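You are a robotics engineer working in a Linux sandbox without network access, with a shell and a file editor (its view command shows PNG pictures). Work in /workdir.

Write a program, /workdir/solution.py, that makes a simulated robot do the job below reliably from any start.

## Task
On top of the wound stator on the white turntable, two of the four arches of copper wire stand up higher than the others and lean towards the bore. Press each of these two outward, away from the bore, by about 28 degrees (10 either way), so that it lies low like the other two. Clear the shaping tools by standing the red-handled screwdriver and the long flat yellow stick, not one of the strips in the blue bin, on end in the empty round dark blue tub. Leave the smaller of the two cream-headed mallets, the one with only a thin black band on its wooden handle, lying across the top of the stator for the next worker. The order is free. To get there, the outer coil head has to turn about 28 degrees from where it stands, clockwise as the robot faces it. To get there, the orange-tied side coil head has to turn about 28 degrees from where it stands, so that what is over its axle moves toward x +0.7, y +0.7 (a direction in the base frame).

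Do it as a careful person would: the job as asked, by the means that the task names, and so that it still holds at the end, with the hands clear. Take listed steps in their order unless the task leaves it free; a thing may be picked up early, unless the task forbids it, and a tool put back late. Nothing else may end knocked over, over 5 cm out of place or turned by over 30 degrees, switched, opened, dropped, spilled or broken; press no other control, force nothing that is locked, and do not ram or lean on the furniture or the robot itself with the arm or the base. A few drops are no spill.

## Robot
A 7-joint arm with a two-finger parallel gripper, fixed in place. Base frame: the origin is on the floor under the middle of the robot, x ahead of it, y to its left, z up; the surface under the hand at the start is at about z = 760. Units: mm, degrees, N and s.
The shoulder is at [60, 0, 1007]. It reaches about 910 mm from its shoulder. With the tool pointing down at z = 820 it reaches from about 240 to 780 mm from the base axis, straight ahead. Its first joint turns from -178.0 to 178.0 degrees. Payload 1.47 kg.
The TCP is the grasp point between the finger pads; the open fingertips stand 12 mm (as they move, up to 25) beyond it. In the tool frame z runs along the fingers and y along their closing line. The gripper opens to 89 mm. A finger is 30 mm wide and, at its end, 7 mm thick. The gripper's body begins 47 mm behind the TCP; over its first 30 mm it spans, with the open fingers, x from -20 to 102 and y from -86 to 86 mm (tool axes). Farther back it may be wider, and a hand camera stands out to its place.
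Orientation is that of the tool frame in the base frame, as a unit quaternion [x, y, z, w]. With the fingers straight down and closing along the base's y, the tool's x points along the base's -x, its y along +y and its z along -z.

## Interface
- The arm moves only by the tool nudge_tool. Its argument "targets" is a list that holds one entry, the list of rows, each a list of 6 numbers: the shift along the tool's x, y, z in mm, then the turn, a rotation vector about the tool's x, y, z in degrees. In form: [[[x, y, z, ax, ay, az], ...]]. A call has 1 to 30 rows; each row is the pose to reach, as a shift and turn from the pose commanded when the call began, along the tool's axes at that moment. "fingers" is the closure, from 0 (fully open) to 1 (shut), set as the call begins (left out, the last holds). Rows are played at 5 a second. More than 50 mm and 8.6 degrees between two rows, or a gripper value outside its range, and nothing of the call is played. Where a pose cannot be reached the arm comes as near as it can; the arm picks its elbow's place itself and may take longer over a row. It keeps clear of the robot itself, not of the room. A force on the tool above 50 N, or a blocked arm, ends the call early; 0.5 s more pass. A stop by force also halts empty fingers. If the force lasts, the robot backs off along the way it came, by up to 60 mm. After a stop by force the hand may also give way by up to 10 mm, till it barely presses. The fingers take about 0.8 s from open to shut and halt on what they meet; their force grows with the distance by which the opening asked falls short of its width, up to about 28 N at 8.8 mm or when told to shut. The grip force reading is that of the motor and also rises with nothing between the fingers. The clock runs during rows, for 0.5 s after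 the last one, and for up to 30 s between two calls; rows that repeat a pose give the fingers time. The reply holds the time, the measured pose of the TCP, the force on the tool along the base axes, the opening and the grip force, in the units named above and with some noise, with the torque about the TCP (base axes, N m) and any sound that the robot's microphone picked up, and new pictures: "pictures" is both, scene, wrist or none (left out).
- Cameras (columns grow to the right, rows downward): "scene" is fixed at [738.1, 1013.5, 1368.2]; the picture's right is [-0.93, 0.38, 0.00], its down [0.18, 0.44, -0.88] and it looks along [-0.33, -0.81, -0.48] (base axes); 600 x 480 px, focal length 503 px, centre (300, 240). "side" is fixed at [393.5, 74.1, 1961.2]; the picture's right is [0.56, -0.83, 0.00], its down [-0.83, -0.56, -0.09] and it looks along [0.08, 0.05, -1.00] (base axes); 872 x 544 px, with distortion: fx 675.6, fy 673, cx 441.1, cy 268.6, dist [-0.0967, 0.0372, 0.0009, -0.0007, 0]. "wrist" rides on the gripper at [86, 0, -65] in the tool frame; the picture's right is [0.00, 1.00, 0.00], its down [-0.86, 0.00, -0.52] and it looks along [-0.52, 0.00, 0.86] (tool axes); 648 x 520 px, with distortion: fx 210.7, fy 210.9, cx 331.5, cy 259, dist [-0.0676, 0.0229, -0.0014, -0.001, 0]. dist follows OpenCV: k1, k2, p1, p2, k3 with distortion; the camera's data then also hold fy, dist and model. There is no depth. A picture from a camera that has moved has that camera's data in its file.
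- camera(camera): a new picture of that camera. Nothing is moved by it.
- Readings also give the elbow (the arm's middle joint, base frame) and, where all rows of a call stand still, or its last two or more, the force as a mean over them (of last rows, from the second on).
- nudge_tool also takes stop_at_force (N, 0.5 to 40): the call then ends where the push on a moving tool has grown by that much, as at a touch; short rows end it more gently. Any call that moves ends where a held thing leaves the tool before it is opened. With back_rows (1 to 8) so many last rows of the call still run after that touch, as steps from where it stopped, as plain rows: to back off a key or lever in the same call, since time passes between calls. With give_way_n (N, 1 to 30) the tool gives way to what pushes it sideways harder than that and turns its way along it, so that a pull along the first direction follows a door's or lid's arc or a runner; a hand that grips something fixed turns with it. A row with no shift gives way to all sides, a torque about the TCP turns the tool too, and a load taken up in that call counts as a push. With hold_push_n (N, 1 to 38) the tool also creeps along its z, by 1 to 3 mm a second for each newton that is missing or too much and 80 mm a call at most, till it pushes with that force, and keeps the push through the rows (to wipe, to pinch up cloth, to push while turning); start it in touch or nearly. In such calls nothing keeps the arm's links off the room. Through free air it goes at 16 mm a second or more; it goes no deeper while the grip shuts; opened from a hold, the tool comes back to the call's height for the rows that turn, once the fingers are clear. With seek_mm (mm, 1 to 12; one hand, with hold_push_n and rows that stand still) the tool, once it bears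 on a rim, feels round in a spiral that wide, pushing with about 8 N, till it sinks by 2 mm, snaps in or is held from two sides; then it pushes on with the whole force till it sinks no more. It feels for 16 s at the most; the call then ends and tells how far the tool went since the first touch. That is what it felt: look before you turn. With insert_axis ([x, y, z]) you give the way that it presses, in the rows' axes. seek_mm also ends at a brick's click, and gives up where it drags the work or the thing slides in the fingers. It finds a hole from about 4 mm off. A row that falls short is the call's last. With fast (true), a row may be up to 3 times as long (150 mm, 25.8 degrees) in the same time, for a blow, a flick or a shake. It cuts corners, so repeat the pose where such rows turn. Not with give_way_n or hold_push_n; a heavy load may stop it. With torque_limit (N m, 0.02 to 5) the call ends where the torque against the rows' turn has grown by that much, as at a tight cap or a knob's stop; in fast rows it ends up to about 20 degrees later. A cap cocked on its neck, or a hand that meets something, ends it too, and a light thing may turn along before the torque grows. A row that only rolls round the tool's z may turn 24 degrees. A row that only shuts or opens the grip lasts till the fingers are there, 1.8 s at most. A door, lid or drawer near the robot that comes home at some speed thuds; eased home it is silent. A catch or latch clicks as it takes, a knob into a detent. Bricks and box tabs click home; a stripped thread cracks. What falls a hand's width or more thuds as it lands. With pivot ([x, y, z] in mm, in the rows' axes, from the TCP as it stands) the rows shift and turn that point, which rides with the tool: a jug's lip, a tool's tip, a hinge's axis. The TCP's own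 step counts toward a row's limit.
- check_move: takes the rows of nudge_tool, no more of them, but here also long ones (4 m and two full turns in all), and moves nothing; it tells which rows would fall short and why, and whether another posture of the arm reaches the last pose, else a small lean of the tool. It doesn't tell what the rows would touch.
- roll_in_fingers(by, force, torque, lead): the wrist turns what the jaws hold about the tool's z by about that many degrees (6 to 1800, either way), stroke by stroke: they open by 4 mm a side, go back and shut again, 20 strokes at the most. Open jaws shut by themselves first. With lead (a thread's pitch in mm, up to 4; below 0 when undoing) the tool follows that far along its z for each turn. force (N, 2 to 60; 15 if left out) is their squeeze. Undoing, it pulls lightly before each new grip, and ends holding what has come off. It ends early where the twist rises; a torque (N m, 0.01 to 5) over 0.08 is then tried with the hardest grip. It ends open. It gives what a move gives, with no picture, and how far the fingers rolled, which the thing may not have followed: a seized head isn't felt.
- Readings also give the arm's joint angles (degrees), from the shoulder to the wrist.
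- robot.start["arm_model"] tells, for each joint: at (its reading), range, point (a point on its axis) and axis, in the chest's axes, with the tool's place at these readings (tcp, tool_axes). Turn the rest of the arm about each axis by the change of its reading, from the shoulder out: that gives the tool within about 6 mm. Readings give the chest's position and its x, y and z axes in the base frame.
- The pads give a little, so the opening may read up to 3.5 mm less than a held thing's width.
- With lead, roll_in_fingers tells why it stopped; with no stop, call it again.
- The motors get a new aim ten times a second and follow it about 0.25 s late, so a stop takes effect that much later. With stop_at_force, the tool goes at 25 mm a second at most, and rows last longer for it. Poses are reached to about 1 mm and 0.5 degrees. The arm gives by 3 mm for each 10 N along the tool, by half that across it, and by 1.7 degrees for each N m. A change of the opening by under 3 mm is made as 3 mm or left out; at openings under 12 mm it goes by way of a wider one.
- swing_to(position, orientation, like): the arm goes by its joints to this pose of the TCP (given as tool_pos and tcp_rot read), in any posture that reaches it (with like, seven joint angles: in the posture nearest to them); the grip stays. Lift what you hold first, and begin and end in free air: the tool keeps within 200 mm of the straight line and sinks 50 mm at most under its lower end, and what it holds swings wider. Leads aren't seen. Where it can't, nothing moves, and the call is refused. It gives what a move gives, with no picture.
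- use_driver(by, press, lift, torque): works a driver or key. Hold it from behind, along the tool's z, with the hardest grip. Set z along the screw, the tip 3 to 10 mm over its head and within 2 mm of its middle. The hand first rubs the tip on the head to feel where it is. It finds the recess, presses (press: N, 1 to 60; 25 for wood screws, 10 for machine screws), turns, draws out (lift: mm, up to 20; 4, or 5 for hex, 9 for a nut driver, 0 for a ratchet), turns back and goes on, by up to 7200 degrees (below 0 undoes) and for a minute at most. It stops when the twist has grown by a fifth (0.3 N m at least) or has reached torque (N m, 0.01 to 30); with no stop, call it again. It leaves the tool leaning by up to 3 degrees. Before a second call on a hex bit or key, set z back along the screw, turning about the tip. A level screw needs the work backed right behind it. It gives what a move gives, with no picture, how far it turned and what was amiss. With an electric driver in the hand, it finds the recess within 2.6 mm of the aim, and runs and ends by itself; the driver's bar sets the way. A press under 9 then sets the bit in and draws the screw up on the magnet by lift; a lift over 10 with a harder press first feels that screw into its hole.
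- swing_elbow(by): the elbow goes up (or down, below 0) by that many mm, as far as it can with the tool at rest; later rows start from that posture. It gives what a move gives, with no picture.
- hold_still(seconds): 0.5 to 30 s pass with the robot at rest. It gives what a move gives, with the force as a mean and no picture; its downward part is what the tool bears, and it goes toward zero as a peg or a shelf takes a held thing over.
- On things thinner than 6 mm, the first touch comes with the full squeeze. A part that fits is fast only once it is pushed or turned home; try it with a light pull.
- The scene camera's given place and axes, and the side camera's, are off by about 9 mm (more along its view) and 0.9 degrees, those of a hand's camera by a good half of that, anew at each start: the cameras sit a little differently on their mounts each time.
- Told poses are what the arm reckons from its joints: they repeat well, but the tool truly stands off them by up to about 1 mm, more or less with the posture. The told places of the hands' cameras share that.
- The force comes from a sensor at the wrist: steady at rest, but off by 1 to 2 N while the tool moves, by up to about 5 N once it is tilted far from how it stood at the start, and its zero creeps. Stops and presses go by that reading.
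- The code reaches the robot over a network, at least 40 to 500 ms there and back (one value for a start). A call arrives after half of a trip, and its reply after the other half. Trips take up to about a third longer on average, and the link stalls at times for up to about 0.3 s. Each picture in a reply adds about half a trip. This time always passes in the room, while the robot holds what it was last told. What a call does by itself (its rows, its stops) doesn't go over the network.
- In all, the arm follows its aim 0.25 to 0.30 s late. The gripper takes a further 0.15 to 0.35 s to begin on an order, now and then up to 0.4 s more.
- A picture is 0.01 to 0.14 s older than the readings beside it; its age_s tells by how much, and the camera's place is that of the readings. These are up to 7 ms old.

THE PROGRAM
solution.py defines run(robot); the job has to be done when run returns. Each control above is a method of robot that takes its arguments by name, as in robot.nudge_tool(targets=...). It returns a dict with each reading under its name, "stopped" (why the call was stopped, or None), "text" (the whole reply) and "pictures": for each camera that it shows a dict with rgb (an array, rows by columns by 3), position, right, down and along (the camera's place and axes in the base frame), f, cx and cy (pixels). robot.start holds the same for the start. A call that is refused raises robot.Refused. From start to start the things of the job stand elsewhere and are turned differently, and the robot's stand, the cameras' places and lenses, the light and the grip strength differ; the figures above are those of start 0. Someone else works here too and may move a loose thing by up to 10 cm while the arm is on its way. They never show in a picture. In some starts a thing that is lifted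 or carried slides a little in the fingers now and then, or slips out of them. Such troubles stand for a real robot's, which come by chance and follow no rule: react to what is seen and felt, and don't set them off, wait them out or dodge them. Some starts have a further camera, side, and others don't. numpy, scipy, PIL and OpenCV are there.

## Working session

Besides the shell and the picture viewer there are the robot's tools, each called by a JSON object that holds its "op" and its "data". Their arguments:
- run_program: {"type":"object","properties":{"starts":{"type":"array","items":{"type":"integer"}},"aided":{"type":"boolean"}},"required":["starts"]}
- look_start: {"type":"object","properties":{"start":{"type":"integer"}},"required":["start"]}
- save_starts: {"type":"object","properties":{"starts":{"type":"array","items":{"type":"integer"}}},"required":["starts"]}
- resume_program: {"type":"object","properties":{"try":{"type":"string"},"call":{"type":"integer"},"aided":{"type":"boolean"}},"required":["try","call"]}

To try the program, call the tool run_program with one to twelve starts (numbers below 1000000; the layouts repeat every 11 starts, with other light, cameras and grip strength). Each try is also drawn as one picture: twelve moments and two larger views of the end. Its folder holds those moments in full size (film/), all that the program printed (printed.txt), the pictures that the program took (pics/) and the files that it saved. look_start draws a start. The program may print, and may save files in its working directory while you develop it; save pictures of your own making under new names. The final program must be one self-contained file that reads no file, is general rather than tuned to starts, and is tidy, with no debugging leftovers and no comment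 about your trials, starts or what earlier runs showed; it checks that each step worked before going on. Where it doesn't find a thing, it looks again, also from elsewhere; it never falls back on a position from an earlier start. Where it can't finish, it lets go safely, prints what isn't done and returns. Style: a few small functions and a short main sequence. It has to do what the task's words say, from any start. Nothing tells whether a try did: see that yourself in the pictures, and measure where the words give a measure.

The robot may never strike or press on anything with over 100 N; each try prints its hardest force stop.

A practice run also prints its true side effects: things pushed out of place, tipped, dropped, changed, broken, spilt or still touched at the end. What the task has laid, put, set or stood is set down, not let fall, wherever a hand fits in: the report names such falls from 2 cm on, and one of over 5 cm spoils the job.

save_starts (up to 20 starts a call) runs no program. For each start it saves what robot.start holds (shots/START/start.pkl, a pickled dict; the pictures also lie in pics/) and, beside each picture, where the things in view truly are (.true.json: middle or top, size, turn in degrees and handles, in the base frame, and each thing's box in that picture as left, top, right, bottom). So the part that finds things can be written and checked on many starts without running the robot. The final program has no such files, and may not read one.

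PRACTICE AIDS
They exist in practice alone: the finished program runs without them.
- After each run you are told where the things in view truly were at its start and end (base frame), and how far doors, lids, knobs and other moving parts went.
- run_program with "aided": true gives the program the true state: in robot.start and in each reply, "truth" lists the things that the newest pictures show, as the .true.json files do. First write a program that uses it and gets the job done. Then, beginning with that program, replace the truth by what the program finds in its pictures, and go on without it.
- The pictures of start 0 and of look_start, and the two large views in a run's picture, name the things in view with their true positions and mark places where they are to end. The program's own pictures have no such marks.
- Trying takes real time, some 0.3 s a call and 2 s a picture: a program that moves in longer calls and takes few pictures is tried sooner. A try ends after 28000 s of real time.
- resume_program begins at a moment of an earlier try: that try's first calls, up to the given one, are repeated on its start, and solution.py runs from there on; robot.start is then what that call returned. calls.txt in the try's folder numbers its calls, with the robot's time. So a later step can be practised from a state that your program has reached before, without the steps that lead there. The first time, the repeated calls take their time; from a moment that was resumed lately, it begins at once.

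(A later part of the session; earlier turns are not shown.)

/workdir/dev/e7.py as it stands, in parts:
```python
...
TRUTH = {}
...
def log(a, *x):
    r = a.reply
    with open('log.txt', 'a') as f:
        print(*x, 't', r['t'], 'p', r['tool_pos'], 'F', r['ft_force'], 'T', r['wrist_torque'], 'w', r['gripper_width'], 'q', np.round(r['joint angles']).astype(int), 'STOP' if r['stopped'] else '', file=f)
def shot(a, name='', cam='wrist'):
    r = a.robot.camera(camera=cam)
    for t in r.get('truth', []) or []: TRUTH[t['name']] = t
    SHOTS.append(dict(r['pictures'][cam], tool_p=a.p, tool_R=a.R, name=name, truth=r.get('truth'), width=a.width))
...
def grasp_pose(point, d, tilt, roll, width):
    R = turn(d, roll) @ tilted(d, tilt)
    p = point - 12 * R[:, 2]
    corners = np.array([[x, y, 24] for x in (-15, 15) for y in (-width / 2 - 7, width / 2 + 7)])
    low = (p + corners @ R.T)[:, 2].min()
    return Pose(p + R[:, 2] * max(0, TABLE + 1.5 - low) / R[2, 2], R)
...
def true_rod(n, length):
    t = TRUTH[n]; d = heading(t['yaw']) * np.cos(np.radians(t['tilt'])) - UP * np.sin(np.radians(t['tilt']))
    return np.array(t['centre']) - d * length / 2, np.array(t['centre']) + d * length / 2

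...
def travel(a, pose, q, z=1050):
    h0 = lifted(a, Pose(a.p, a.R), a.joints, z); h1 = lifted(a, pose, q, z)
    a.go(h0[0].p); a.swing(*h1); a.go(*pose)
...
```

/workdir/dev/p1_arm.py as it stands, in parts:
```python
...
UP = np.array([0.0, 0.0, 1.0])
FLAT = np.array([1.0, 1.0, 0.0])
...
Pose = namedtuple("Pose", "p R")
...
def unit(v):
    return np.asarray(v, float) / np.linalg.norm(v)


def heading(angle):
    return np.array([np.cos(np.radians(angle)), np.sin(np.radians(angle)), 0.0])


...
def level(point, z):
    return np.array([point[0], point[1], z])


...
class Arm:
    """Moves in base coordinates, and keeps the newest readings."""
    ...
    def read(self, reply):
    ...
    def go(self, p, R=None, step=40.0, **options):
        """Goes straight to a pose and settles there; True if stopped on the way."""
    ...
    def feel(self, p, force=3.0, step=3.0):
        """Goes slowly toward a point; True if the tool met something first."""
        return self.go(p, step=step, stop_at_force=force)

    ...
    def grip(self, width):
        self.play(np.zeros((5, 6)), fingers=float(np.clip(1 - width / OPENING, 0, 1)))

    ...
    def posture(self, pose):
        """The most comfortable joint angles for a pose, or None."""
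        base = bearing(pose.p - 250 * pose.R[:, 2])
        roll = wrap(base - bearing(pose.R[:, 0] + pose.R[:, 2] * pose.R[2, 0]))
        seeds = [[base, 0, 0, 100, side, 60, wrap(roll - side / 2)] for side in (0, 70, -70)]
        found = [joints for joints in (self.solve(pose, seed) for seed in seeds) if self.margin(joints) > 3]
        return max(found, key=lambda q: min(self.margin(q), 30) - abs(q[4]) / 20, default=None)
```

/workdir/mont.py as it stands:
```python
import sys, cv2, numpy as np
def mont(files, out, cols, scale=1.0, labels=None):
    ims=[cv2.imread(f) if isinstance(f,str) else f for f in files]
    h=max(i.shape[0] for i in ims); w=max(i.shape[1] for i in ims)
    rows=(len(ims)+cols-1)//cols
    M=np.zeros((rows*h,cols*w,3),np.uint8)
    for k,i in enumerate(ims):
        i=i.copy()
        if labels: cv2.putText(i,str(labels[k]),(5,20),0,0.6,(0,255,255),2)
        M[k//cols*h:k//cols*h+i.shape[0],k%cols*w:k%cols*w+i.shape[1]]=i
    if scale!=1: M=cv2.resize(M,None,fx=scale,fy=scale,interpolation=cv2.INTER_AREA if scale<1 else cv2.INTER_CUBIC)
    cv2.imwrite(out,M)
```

```bash
cd /workdir; python3 - <<'E'
from mont import *
import pickle
A=pickle.load(open('runs/008_start3/shots.pkl','rb')); B=pickle.load(open('runs/008_start5/shots.pkl','rb'))
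print([s['name'] for s in B])
S=[A[0],A[1],A[6],A[7],B[1],B[2],B[3],B[4],B[7],B[9],B[10],B[12]]
def crop(s):
    im=s['rgb'][...,::-1]
    if 'dist' in s: return cv2.resize(im[60:400,120:545],(500,400))
    return cv2.resize(im[160:440,60:410],(500,400))
mont([crop(s) for s in S],'v/a.png',4,labels=[s['name'] for s in S],scale=0.9)
E
cat runs/008_start0/calls.txt | tail -5; tail -3 runs/008_start0/printed.txt
```

```text
['pre', 'lift', 'hover', 'touch', 'open', 'off', 'pre', 'lift', 'hover', 'touch', 'open', 'off', 'end', 'pre', 'lift']
8 17.1 s nudge_tool
9 18.9 s nudge_tool
10 19.0 s camera
11 20.7 s nudge_tool
12 24.3 s swing_to
  File "solution.py", line 112, in swing
    raise Trouble("the arm was stopped on its way")
<run_path>.Trouble: the arm was stopped on its way
```

View /workdir/v/a.png

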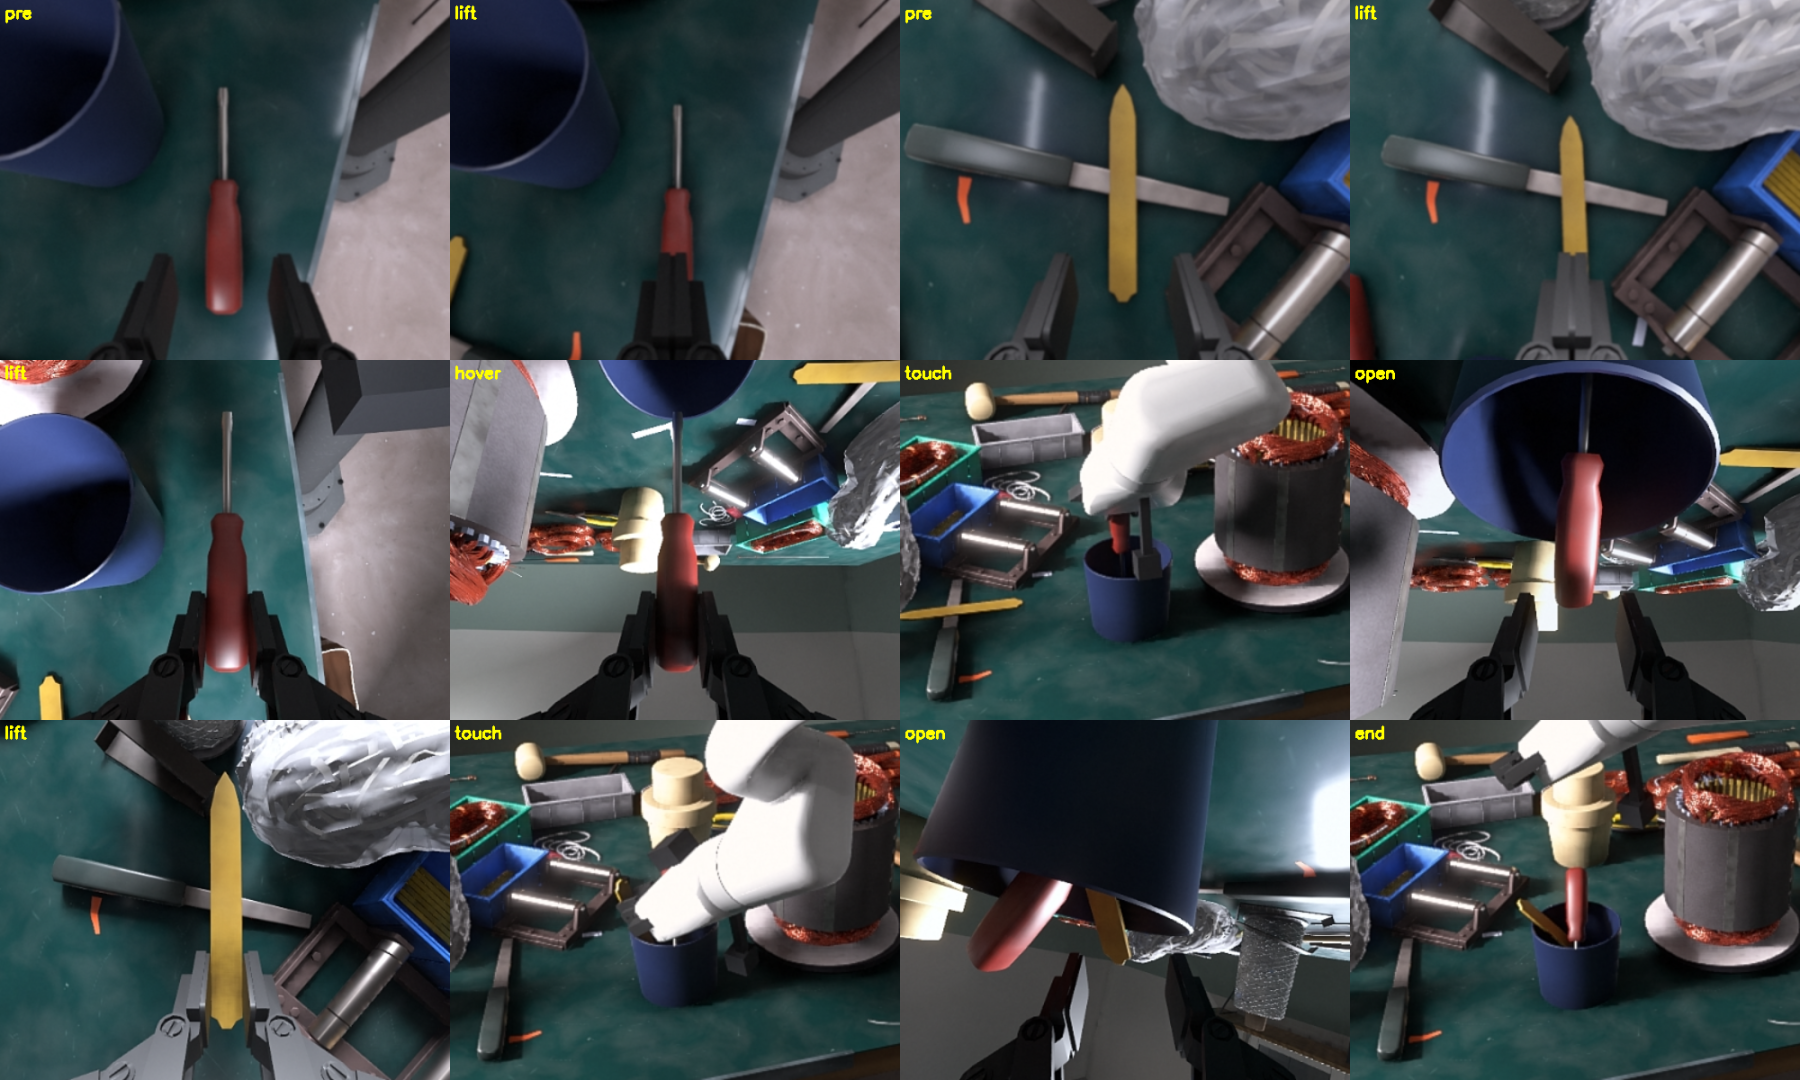

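```bash
cd /workdir; python3 - <<'E'
s=open('/workdir/dev/e7.py').read().split('def main(robot)')[0]
open('/workdir/dev/e7h.py','w').write(s)
s+='''
def inhand(a, n):
    t = TRUTH[n]; d = heading(t['yaw']) * np.cos(np.radians(t['tilt']))
    return (a.R.T @ (np.array(t['centre']) - a.p)).round(1), t['tilt']
def main(robot):
    a = Arm(robot)
    for t in robot.start['truth']: TRUTH[t['name']] = t
    a.go(level(a.p, 1220)); a.grip(45)
    for n, length, tilts in (('red screwdriver', 155, (35, 35, 35, 20, 20, 0, 35)), ('yellow slot stick', 145, (30, 30, 30, 20, 20))):
      for k, tilt in enumerate(tilts):
        top, foot = true_rod(n, length)
        if 'stick' in n and top[0] > foot[0]: top, foot = foot, top
        d = unit((foot - top) * FLAT)
        g = grasp_pose(top + unit(foot - top) * (30 if 'red' in n else 38), d, tilt, 0, 40)
        if k == 0: travel(a, Pose(g.p + UP * 40, g.R), a.posture(g))
        a.go(g.p + UP * 8, g.R); st = a.feel(g.p - UP * 5, 3, step=1.5); z = a.p[2] - g.p[2]
        a.go(g.p, g.R); a.grip(0); w = a.width; shot(a); h0 = inhand(a, n)
        s = a.go(a.p + UP * 10, step=10); w1 = a.width
        if not s: s = a.go(a.p + UP * 50, step=15)
        txt = a.reply['stopped']
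        shot(a); h1 = inhand(a, n)
        log(a, n[:6], tilt, 'table at', round(z, 1), w, w1, a.width, a.reply['finger_force'], h0, h1, txt)
        if not s: a.go(g.p + UP * 5); a.feel(g.p, 3)
        a.grip(45); a.go(g.p + UP * 30); shot(a)
'''
open('/workdir/dev/e8.py','w').write(s)
E
cat dev/p1_arm.py dev/e8.py > solution.py
```

```text
(no output)
```

{"op": "run_program", "data": {"starts": [3], "aided": true}}

```text
start 3: the program ran to its end; ended at 219 s after 164 calls; force stops 0; side effects: none; picture: runs/009_start3/film.png
truly, at the start (base frame, mm): outer coil head middle [509.0, -271.0, 971.0], turned to -28.0 degrees (shut -30.0, open 14.0); orange-tied side coil head middle [543.0, -226.0, 973.0], turned to -28.0 degrees (shut -30.0, open 14.0); red screwdriver middle [576.0, 37.0, 769.0], turned -119.0 degrees; dark blue tub middle [629.0, -49.0, 803.0], turned -135.0 degrees; yellow slot stick middle [794.0, 37.0, 769.0], turned -130.0 degrees; small nylon mallet middle [401.0, -407.0, 774.0], turned 161.0 degrees; wound stator middle [506.0, -226.0, 872.0], turned -180.0 degrees; inner coil head middle [509.0, -181.0, 964.0], turned to -0.0 degrees (shut -30.0, open 36.0); untied side coil head middle [464.0, -226.0, 964.0], turned to -0.0 degrees (shut -30.0, open 14.0); thread offcut middle [365.0, -115.0, 761.0]
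truly, at the end (base frame, mm): outer coil head middle [509.0, -271.0, 971.0], turned to -28.0 degrees (shut -30.0, open 14.0); orange-tied side coil head middle [543.0, -226.0, 973.0], turned to -28.0 degrees (shut -30.0, open 14.0); red screwdriver middle [574.0, 36.0, 769.0], turned -120.0 degrees; dark blue tub middle [629.0, -49.0, 803.0], turned -135.0 degrees; yellow slot stick middle [795.0, 34.0, 769.0], turned -130.0 degrees; small nylon mallet middle [401.0, -407.0, 774.0], turned 161.0 degrees; wound stator middle [506.0, -226.0, 872.0], turned -180.0 degrees; paper offcut middle [768.0, -80.0, 760.0], its own corners [[774.0, -70.0, 760.0], [756.0, -85.0, 760.0], [761.0, -91.0, 760.0], [780.0, -76.0, 760.0]], 100% lying open; cradle roller middle [832.0, -72.0, 792.0], turned to -0.0 degrees (shut 0.0, open 360.0); flat file middle [778.0, 73.0, 767.0], turned -51.0 degrees; orange tie scrap middle [707.0, 110.0, 760.0], its own corners [[714.0, 125.0, 760.0], [704.0, 114.0, 760.0], [699.0, 95.0, 760.0], [720.0, 118.0, 760.0]], 100% lying open; roller cradle middle [839.0, -114.0, 779.0], turned -80.0 degrees; tongs arm middle [832.0, 166.0, 800.0], turned to -0.0 degrees (shut 0.0, open 17.0); coil tongs middle [831.0, 170.0, 773.0], turned -74.0 degrees; cradle roller middle [847.0, -165.0, 792.0], turned to -0.0 degrees (shut 0.0, open 360.0); bent paper strip middle [708.0, -171.0, 760.0], its own corners [[705.0, -145.0, 760.0], [678.0, -197.0, 760.0], [686.0, -201.0, 760.0], [743.0, -174.0, 760.0]], 100% lying open
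truly, parts that move: outer coil head turns from -30 (shut) to 14 (open) degrees: -28 at the start, -28 to -28 on the way, -28 at the end; orange-tied side coil head turns from -30 (shut) to 14 (open) degrees: -28 at the start, -28 to -28 on the way, -28 at the end; inner coil head turns from -30 (shut) to 36 (open) degrees: -0 at the start, -0 to -0 on the way, -0 at the end; untied side coil head turns from -30 (shut) to 14 (open) degrees: -0 at the start, -0 to -0 on the way, -0 at the end; tongs arm turns from 0 (shut) to 17 (open) degrees: -0 at the start, -0 to -0 on the way, -0 at the end; cradle roller turns from 0 (shut) to 360 (open) degrees: -0 at the start, -0 to -0 on the way, -0 at the end; cradle roller turns from 0 (shut) to 360 (open) degrees: -0 at the start, -0 to -0 on the way, -0 at the end; cradle roller turns from 0 (shut) to 360 (open) degrees: -0 at the start, -0 to -0 on the way, -0 at the end
```

```bash
cd /workdir; for d in $(ls -d runs/* | tail -1); do echo $d; sed -E 's/ t [0-9.]+ p .*//; s/array//g; s/\.0\b//g' $d/log.txt | cut -c1-250; done
```

```text
runs/009_start3
red sc 35 table at -2.4 24 24 24 27.7 (([37.9,  0.4, 51.8]), 2) (([38.1,  0.3, 52.2]), 2) None
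red sc 35 table at -2.4 24 24 24 28.1 (([38. ,  0. , 52.8]), 2) (([38.5,  0.1, 52.6]), 2) None
red sc 35 table at -2.1 24 24 24 27.6 (([37.9, -0.3, 51.6]), 2) (([38.5, -0.2, 51.8]), 2) None
red sc 20 table at -2.1 23.6 23.6 23.6 27.7 (([44.4,  0.5, 37.5]), 2) (([45. ,  0.1, 36.9]), 2) None
red sc 20 table at -2.1 23.6 23.6 23.6 28.1 (([45.4,  0.1, 37.5]), 2) (([45.3,  0.1, 36.8]), 2) None
red sc 0 table at -2.2 23.6 23.6 23.6 27.8 (([47.6, -0.4, 16.5]), 2) (([47.9, -0.3, 16.4]), 2) None
red sc 35 table at -2.3 24 24 24 27.5 (([37.7,  0.3, 52.2]), 2) (([37.4, -0.1, 51.7]), 2) None
yellow 30 table at -2.3 18.8 18.8 18.8 28 (([31.8,  0. , 42. ]), 6) (([31.7,  0.2, 41.4]), 6) None
yellow 30 table at -2.3 18.4 18.4 18.4 28.3 (([31.3,  0.1, 42.1]), 6) (([27.6,  0.4, 43.6]), 3) None
yellow 30 table at -2.3 18.8 18.8 18.8 27.6 (([31.3, -0. , 41.6]), 6) (([30.9, -0.2, 41.8]), 6) None
yellow 20 table at -2.2 18.8 18.8 18.4 27.9 (([33.8, -0.3, 33.5]), 6) (([31.8,  0.2, 34. ]), 4) None
yellow 20 table at -2.3 18.4 18.4 18.4 28.2 (([34.1, -0.1, 33.7]), 6) (([34.2, -0.3, 33.6]), 6) None
```

```bash
cd /workdir; ls; ls dev runs; cat dev/p1_arm.py
```

```text
all.txt
dev
mont.py
pics
runs
shots
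solution.py
start0
v
dev:
base.py
cal0.py
e1.py
e2.py
e3.py
e4.py
e5.py
e6.py
e7.py
e7h.py
e8.py
hand.py
p1_arm.py
shots.py
st0.py
t_ik.py

runs:
002_start0
003_start1
003_start3
003_start6
004_start0
005_start0
006_start1
007_start0
008_start0
008_start3
008_start5
009_start3
"""Press the stator's two raised coil heads down, stand the shaping tools in the tub, lay the mallet on top.

All lengths are in mm and all angles in degrees, in the robot's base frame.
"""
import itertools
from collections import namedtuple

import cv2
import numpy as np
from scipy.optimize import least_squares
from scipy.spatial import cKDTree
from scipy.spatial.transform import Rotation

UP = np.array([0.0, 0.0, 1.0])
FLAT = np.array([1.0, 1.0, 0.0])
OPENING = 89.0
LENS_AT = np.array([86.0, 0.0, -65.0])
LENS_ALONG = np.array([-0.518, 0.0, 0.855])

Pose = namedtuple("Pose", "p R")


class Trouble(Exception):
    """A step did not go as it should."""


# ---------------------------------------------------------------- geometry

def unit(v):
    return np.asarray(v, float) / np.linalg.norm(v)


def heading(angle):
    return np.array([np.cos(np.radians(angle)), np.sin(np.radians(angle)), 0.0])


def bearing(v):
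    return np.degrees(np.arctan2(v[1], v[0]))


def wrap(angle):
    return (angle + 180) % 360 - 180


def turn(axis, angle):
    return Rotation.from_rotvec(np.asarray(axis) * angle, degrees=True).as_matrix()


def level(point, z):
    return np.array([point[0], point[1], z])


def tilted(toward, tilt):
    """Tool axes with the camera on the side `toward` and the fingers swung that way from straight down."""
    down = np.column_stack([toward, np.cross(-UP, toward), -UP])
    return turn(down[:, 1], tilt) @ down


# ---------------------------------------------------------------- the arm

class Arm:
    """Moves in base coordinates, and keeps the newest readings."""

    def __init__(self, robot):
        self.robot = robot
        self.model = {key: np.array(value, float) for key, value in robot.start["arm_model"].items()}
        self.chest = np.array(robot.start["chest position"], float)
        self.read(robot.start)

    def read(self, reply):
        self.reply = reply
        self.p = np.array(reply["tool_pos"], float)
        self.R = Rotation.from_quat(reply["tcp_rot"]).as_matrix()
        self.joints = np.array(reply["joint angles"], float)
        self.force = np.array(reply["ft_force"], float)
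        self.width = reply["gripper_width"]
        return bool(reply["stopped"])

    def play(self, rows, **options):
        """Plays rows; True if the call was stopped early."""
        return self.read(self.robot.nudge_tool(targets=[np.array(rows, float).tolist()], **options))

    def go(self, p, R=None, step=40.0, **options):
        """Goes straight to a pose and settles there; True if stopped on the way."""
        while True:
            shift = self.R.T @ (p - self.p)
            twist = Rotation.from_matrix(np.eye(3) if R is None else self.R.T @ R).as_rotvec(degrees=True)
            count = int(np.ceil(max(1, np.linalg.norm(shift) / step, np.linalg.norm(twist) / 7)))
            parts = np.minimum(np.arange(1, count + 2) / count, 1)[:30]
            stopped = self.play(np.outer(parts, [*shift, *twist]), **options)
            if stopped or parts[-1] == 1:
                return stopped

    def feel(self, p, force=3.0, step=3.0):
        """Goes slowly toward a point; True if the tool met something first."""
        return self.go(p, step=step, stop_at_force=force)

    def push(self, shift):
        """Shifts the commanded pose, which keeps the load that the arm already bears."""
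        return self.play([[*(self.R.T @ shift), 0, 0, 0]] * 2)

    def grip(self, width):
        self.play(np.zeros((5, 6)), fingers=float(np.clip(1 - width / OPENING, 0, 1)))

    def swing(self, pose, joints=None):
        joints = self.posture(pose) if joints is None else joints
        if joints is None:
            raise Trouble("a pose is out of reach")
        quaternion = Rotation.from_matrix(pose.R).as_quat()
        if self.read(self.robot.swing_to(position=pose.p.tolist(), orientation=quaternion.tolist(),
                                         like=joints.tolist())):
            raise Trouble("the arm was stopped on its way")

    def chain(self, joints):
        """The tool's pose, and a point and the axis of each joint, at these joint angles."""
        model, R, t = self.model, np.eye(3), self.chest
        turns = Rotation.from_rotvec(model["axis"] * (joints - model["at"])[:, None], degrees=True).as_matrix()
        points, axes = [], []
        for point, axis, step in zip(model["point"], model["axis"], turns):
            points.append(R @ point + t)
            axes.append(R @ axis)
            R, t = R @ step, R @ (point - step @ point) + t
        return Pose(R @ model["tcp"] + t, R @ model["tool_axes"].T), np.array(points), np.array(axes)

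    def solve(self, pose, seed):
        """Joint angles near `seed` for a pose, with the elbow kept on top, or None."""
        joints, free = np.array(seed, float), [0, 1, 3, 4, 5, 6]
        for _ in range(40):
            now, points, axes = self.chain(joints)
            error = np.r_[(pose.p - now.p) / 300, Rotation.from_matrix(pose.R @ now.R.T).as_rotvec()]
            if np.linalg.norm(error) < 2e-3:
                return wrap(joints)
            J = np.hstack([np.cross(axes, now.p - points) / 300, axes]).T[:, free]
            change = np.degrees(J.T @ np.linalg.solve(J @ J.T + 1e-3 * np.eye(6), error))
            joints[free] += change * min(1, 25 / np.abs(change).max())
        return None

    def margin(self, joints):
        """How far the nearest joint is from its limit, or the elbow from folded or stretched."""
        if joints is None:
            return -np.inf
        low, high = self.model["range"].T
        return min((joints - low).min(), (high - joints).min(), 172 - joints[3], joints[3] - 20, joints[1] + 62)

    def posture(self, pose):
        """The most comfortable joint angles for a pose, or None."""
        base = bearing(pose.p - 250 * pose.R[:, 2])
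        roll = wrap(base - bearing(pose.R[:, 0] + pose.R[:, 2] * pose.R[2, 0]))
        seeds = [[base, 0, 0, 100, side, 60, wrap(roll - side / 2)] for side in (0, 70, -70)]
        found = [joints for joints in (self.solve(pose, seed) for seed in seeds) if self.margin(joints) > 3]
        return max(found, key=lambda q: min(self.margin(q), 30) - abs(q[4]) / 20, default=None)
```

```bash
cd /workdir; cat dev/e7h.py; echo ------; cat dev/e7.py
```

```text
import pickle
TRUTH = {}
SHOTS = []
def log(a, *x):
    r = a.reply
    with open('log.txt', 'a') as f:
        print(*x, 't', r['t'], 'p', r['tool_pos'], 'F', r['ft_force'], 'T', r['wrist_torque'], 'w', r['gripper_width'], 'q', np.round(r['joint angles']).astype(int), 'STOP' if r['stopped'] else '', file=f)
def shot(a, name='', cam='wrist'):
    r = a.robot.camera(camera=cam)
    for t in r.get('truth', []) or []: TRUTH[t['name']] = t
    SHOTS.append(dict(r['pictures'][cam], tool_p=a.p, tool_R=a.R, name=name, truth=r.get('truth'), width=a.width))
def show(n):
    t = TRUTH[n]; return n, t['centre'], t['yaw'], t['tilt'], t['foot_top_z']
TABLE = 760.
def hand(width):
    knuckle = 40 + 0.4 * width
    balls = [(93, 0, -82, 21), (60, 0, -108, 12), (-43, 0, -100, 26), (0, 0, -180, 42), (0, 0, -230, 42), (0, 0, -260, 45)]
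    for side in (-1, 1):
        balls += [(0, side * (width / 2 + 5), -8, 15), (0, side * knuckle, -48, 13), (4, side * 26, -66, 27), (4, side * 26, -100, 29), (0, side * 12, -130, 40)]
    return np.array(balls, float)
def clearance(pose, width, cyls, pts=None):
    balls = hand(width)
    c = pose.p + balls[:, :3] @ pose.R.T
    gaps = [c[:, 2] - TABLE + 10]
    for top, radius in cyls:
        side, over = np.linalg.norm((c - top)[:, :2], axis=1) - radius, c[:, 2] - top[2]
        gaps.append(np.hypot(side.clip(0), over.clip(0)) + np.maximum(side, over).clip(None, 0))
    if pts is not None: gaps.append(np.linalg.norm(c[:, None] - pts, axis=2).min(1) - 12)
    return (np.min(gaps, 0) - balls[:, 3]).min()
def grasp_pose(point, d, tilt, roll, width):
    R = turn(d, roll) @ tilted(d, tilt)
    p = point - 12 * R[:, 2]
    corners = np.array([[x, y, 24] for x in (-15, 15) for y in (-width / 2 - 7, width / 2 + 7)])
    low = (p + corners @ R.T)[:, 2].min()
    return Pose(p + R[:, 2] * max(0, TABLE + 1.5 - low) / R[2, 2], R)
def stands(arm, grasp, top, foot, tub, offset, rho, cyls, pts, width):
    f, u = grasp.R.T @ (foot - grasp.p), grasp.R.T @ unit(top - foot)
    lean = 20.
    for _ in range(5): lean = np.degrees(np.arctan((47.5 - offset - rho / np.cos(np.radians(lean))) / 81))
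    base = Rotation.align_vectors([UP], [u])[0].as_matrix()
    out = []
    for phi, spin in itertools.product(range(0, 360, 30), range(0, 360, 20)):
        R = turn(heading(phi + 90), lean) @ turn(UP, spin) @ base
        pose = Pose(level(tub + offset * heading(phi), TABLE + 4) - R @ f, R)
        out.append((min(clearance(pose, width, cyls, pts), 20) - 10 * R[2, 2], phi, pose))
    out.sort(key=lambda x: -x[0])
    for s, phi, pose in out:
        q = arm.posture(pose)
        if arm.margin(q) > 20 and arm.margin(arm.solve(Pose(pose.p + UP * 120, pose.R), q)) > 10: return s, phi, pose, q, lean, pose.R @ u
def true_rod(n, length):
    t = TRUTH[n]; d = heading(t['yaw']) * np.cos(np.radians(t['tilt'])) - UP * np.sin(np.radians(t['tilt']))
    return np.array(t['centre']) - d * length / 2, np.array(t['centre']) + d * length / 2

def lifted(a, pose, q, z):
    for back in range(0, 161, 40):
        high = Pose(level(pose.p, max(z, pose.p[2])) - back * unit(pose.p * FLAT), pose.R)
        j = a.solve(high, q)
        if a.margin(j) > 8: return high, j
def travel(a, pose, q, z=1050):
    h0 = lifted(a, Pose(a.p, a.R), a.joints, z); h1 = lifted(a, pose, q, z)
    a.go(h0[0].p); a.swing(*h1); a.go(*pose)
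def run(robot):
    try: main(robot)
    finally: pickle.dump(SHOTS, open('shots.pkl', 'wb'))
------
import pickle
TRUTH = {}
SHOTS = []
def log(a, *x):
    r = a.reply
    with open('log.txt', 'a') as f:
        print(*x, 't', r['t'], 'p', r['tool_pos'], 'F', r['ft_force'], 'T', r['wrist_torque'], 'w', r['gripper_width'], 'q', np.round(r['joint angles']).astype(int), 'STOP' if r['stopped'] else '', file=f)
def shot(a, name='', cam='wrist'):
    r = a.robot.camera(camera=cam)
    for t in r.get('truth', []) or []: TRUTH[t['name']] = t
    SHOTS.append(dict(r['pictures'][cam], tool_p=a.p, tool_R=a.R, name=name, truth=r.get('truth'), width=a.width))
def show(n):
    t = TRUTH[n]; return n, t['centre'], t['yaw'], t['tilt'], t['foot_top_z']
TABLE = 760.
def hand(width):
    knuckle = 40 + 0.4 * width
    balls = [(93, 0, -82, 21), (60, 0, -108, 12), (-43, 0, -100, 26), (0, 0, -180, 42), (0, 0, -230, 42), (0, 0, -260, 45)]
    for side in (-1, 1):
        balls += [(0, side * (width / 2 + 5), -8, 15), (0, side * knuckle, -48, 13), (4, side * 26, -66, 27), (4, side * 26, -100, 29), (0, side * 12, -130, 40)]
    return np.array(balls, float)
def clearance(pose, width, cyls, pts=None):
    balls = hand(width)
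    c = pose.p + balls[:, :3] @ pose.R.T
    gaps = [c[:, 2] - TABLE + 10]
    for top, radius in cyls:
        side, over = np.linalg.norm((c - top)[:, :2], axis=1) - radius, c[:, 2] - top[2]
        gaps.append(np.hypot(side.clip(0), over.clip(0)) + np.maximum(side, over).clip(None, 0))
    if pts is not None: gaps.append(np.linalg.norm(c[:, None] - pts, axis=2).min(1) - 12)
    return (np.min(gaps, 0) - balls[:, 3]).min()
def grasp_pose(point, d, tilt, roll, width):
    R = turn(d, roll) @ tilted(d, tilt)
    p = point - 12 * R[:, 2]
    corners = np.array([[x, y, 24] for x in (-15, 15) for y in (-width / 2 - 7, width / 2 + 7)])
    low = (p + corners @ R.T)[:, 2].min()
    return Pose(p + R[:, 2] * max(0, TABLE + 1.5 - low) / R[2, 2], R)
def stands(arm, grasp, top, foot, tub, offset, rho, cyls, pts, width):
    f, u = grasp.R.T @ (foot - grasp.p), grasp.R.T @ unit(top - foot)
    lean = 20.
    for _ in range(5): lean = np.degrees(np.arctan((47.5 - offset - rho / np.cos(np.radians(lean))) / 81))
    base = Rotation.align_vectors([UP], [u])[0].as_matrix()
    out = []
    for phi, spin in itertools.product(range(0, 360, 30), range(0, 360, 20)):
        R = turn(heading(phi + 90), lean) @ turn(UP, spin) @ base
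        pose = Pose(level(tub + offset * heading(phi), TABLE + 4) - R @ f, R)
        out.append((min(clearance(pose, width, cyls, pts), 20) - 10 * R[2, 2], phi, pose))
    out.sort(key=lambda x: -x[0])
    for s, phi, pose in out:
        q = arm.posture(pose)
        if arm.margin(q) > 20 and arm.margin(arm.solve(Pose(pose.p + UP * 120, pose.R), q)) > 10: return s, phi, pose, q, lean, pose.R @ u
def true_rod(n, length):
    t = TRUTH[n]; d = heading(t['yaw']) * np.cos(np.radians(t['tilt'])) - UP * np.sin(np.radians(t['tilt']))
    return np.array(t['centre']) - d * length / 2, np.array(t['centre']) + d * length / 2

def lifted(a, pose, q, z):
    for back in range(0, 161, 40):
        high = Pose(level(pose.p, max(z, pose.p[2])) - back * unit(pose.p * FLAT), pose.R)
        j = a.solve(high, q)
        if a.margin(j) > 8: return high, j
def travel(a, pose, q, z=1050):
    h0 = lifted(a, Pose(a.p, a.R), a.joints, z); h1 = lifted(a, pose, q, z)
    a.go(h0[0].p); a.swing(*h1); a.go(*pose)
def run(robot):
    try: main(robot)
    finally: pickle.dump(SHOTS, open('shots.pkl', 'wb'))
def main(robot):
    a = Arm(robot)
    for t in robot.start['truth']: TRUTH[t['name']] = t
    S = (np.array(TRUTH['orange-tied side coil head']['pivot']) + np.array(TRUTH['untied side coil head']['pivot'])) / 2
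    tub = np.array(TRUTH['dark blue tub']['centre'])
    off = {462: 12, 629: 20, 423: 26}.get(int(tub[0]), 15)
    cyls = [(level(S, 992), 80), (level(tub, 845), 50)]
    a.go(level(a.p, 1220)); a.grip(45)
    pts = None
    for n, length, tilts, offset, rho in (('red screwdriver', 155, (35, 25, 15), off, 11), ('yellow slot stick', 145, (30,), 18, 5)):
        tub = np.array(TRUTH['dark blue tub']['centre'])
        top, foot = true_rod(n, length)
        if 'stick' in n: top, foot = foot, top
        d = unit((foot - top) * FLAT)
        G = [grasp_pose(top + unit(foot - top) * (30 if 'red' in n else 38), d, t, 0, 40) for t in tilts]
        g = max(G, key=lambda g: min(10, clearance(g, 45, cyls), a.margin(a.posture(g))))
        s, phi, pose, q, lean, u = stands(a, g, top, foot, tub, offset, rho, cyls, pts, 45)
        log(a, n, 'grasp clear', round(clearance(g, 45, cyls)), 'tilt', round(np.degrees(np.arccos(-g.R[2, 2]))), 'place', round(s), phi, 'lean', round(lean), 'gamma', round(np.degrees(np.arccos(-pose.R[2, 2]))), 'az', round(bearing(pose.R[:, 2])), q.round())
        travel(a, Pose(g.p + UP * 40, g.R), a.posture(g))
        shot(a, 'pre'); a.feel(g.p, 4); log(a, 'down')
        a.grip(0); log(a, 'grip')
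        a.go(a.p + UP * 60, step=15); log(a, 'lift'); shot(a, 'lift')
        e = heading(phi)
        hover = Pose(pose.p + UP * 110 - 8 * e, pose.R)
        travel(a, hover, q, 1000); shot(a, 'hover'); log(a, show(n))
        a.go(pose.p + UP * 15 - 8 * e, pose.R, step=15); a.feel(a.p - UP * 30, 3, step=2); log(a, 'touch', round(a.p[2] - pose.p[2], 1))
        a.push(UP * 1.5); a.go(a.p + 12 * e, step=3); a.feel(a.p - UP * 6, 2, step=1); log(a, 'touch', round(a.p[2] - pose.p[2], 1))
        shot(a, 'touch', 'scene'); log(a, show(n), show('dark blue tub'))
        a.grip(45); shot(a, 'open'); log(a, show(n))
        a.go(a.p + u * 60 - 20 * a.R[:, 2], step=12); shot(a, 'off', 'scene'); log(a, show(n))
        foot = level(tub + offset * heading(phi), TABLE + 4); pts = foot + np.outer(np.arange(80, length + 1, 8), u)
    a.go(level(a.p, 1060))
    robot.hold_still(seconds=20); shot(a, 'end', 'scene'); log(a, show('red screwdriver'), show('yellow slot stick'))
    n = 'small nylon mallet'
    head, end = true_rod(n, 291); d = unit((end - head) * FLAT)
    g = max((grasp_pose(head + unit(end - head) * 100 , k * d, 0, 0, 40) for k in (1, -1)), key=lambda g: a.margin(a.posture(g)))
    travel(a, Pose(g.p + UP * 40, g.R), a.posture(g), 1080); a.grip(50)
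    shot(a, 'pre'); a.read(robot.hold_still(seconds=1)); log(a, 'free'); a.feel(g.p, 4); a.grip(0); log(a, 'grip')
    a.go(a.p + UP * 60, step=15); a.read(robot.hold_still(seconds=1)); log(a, 'lift', d.round(2)); shot(a, 'lift'); log(a, show(n))
    a.feel(g.p - UP * 3, 3); a.grip(50); a.go(a.p + UP * 100)
```

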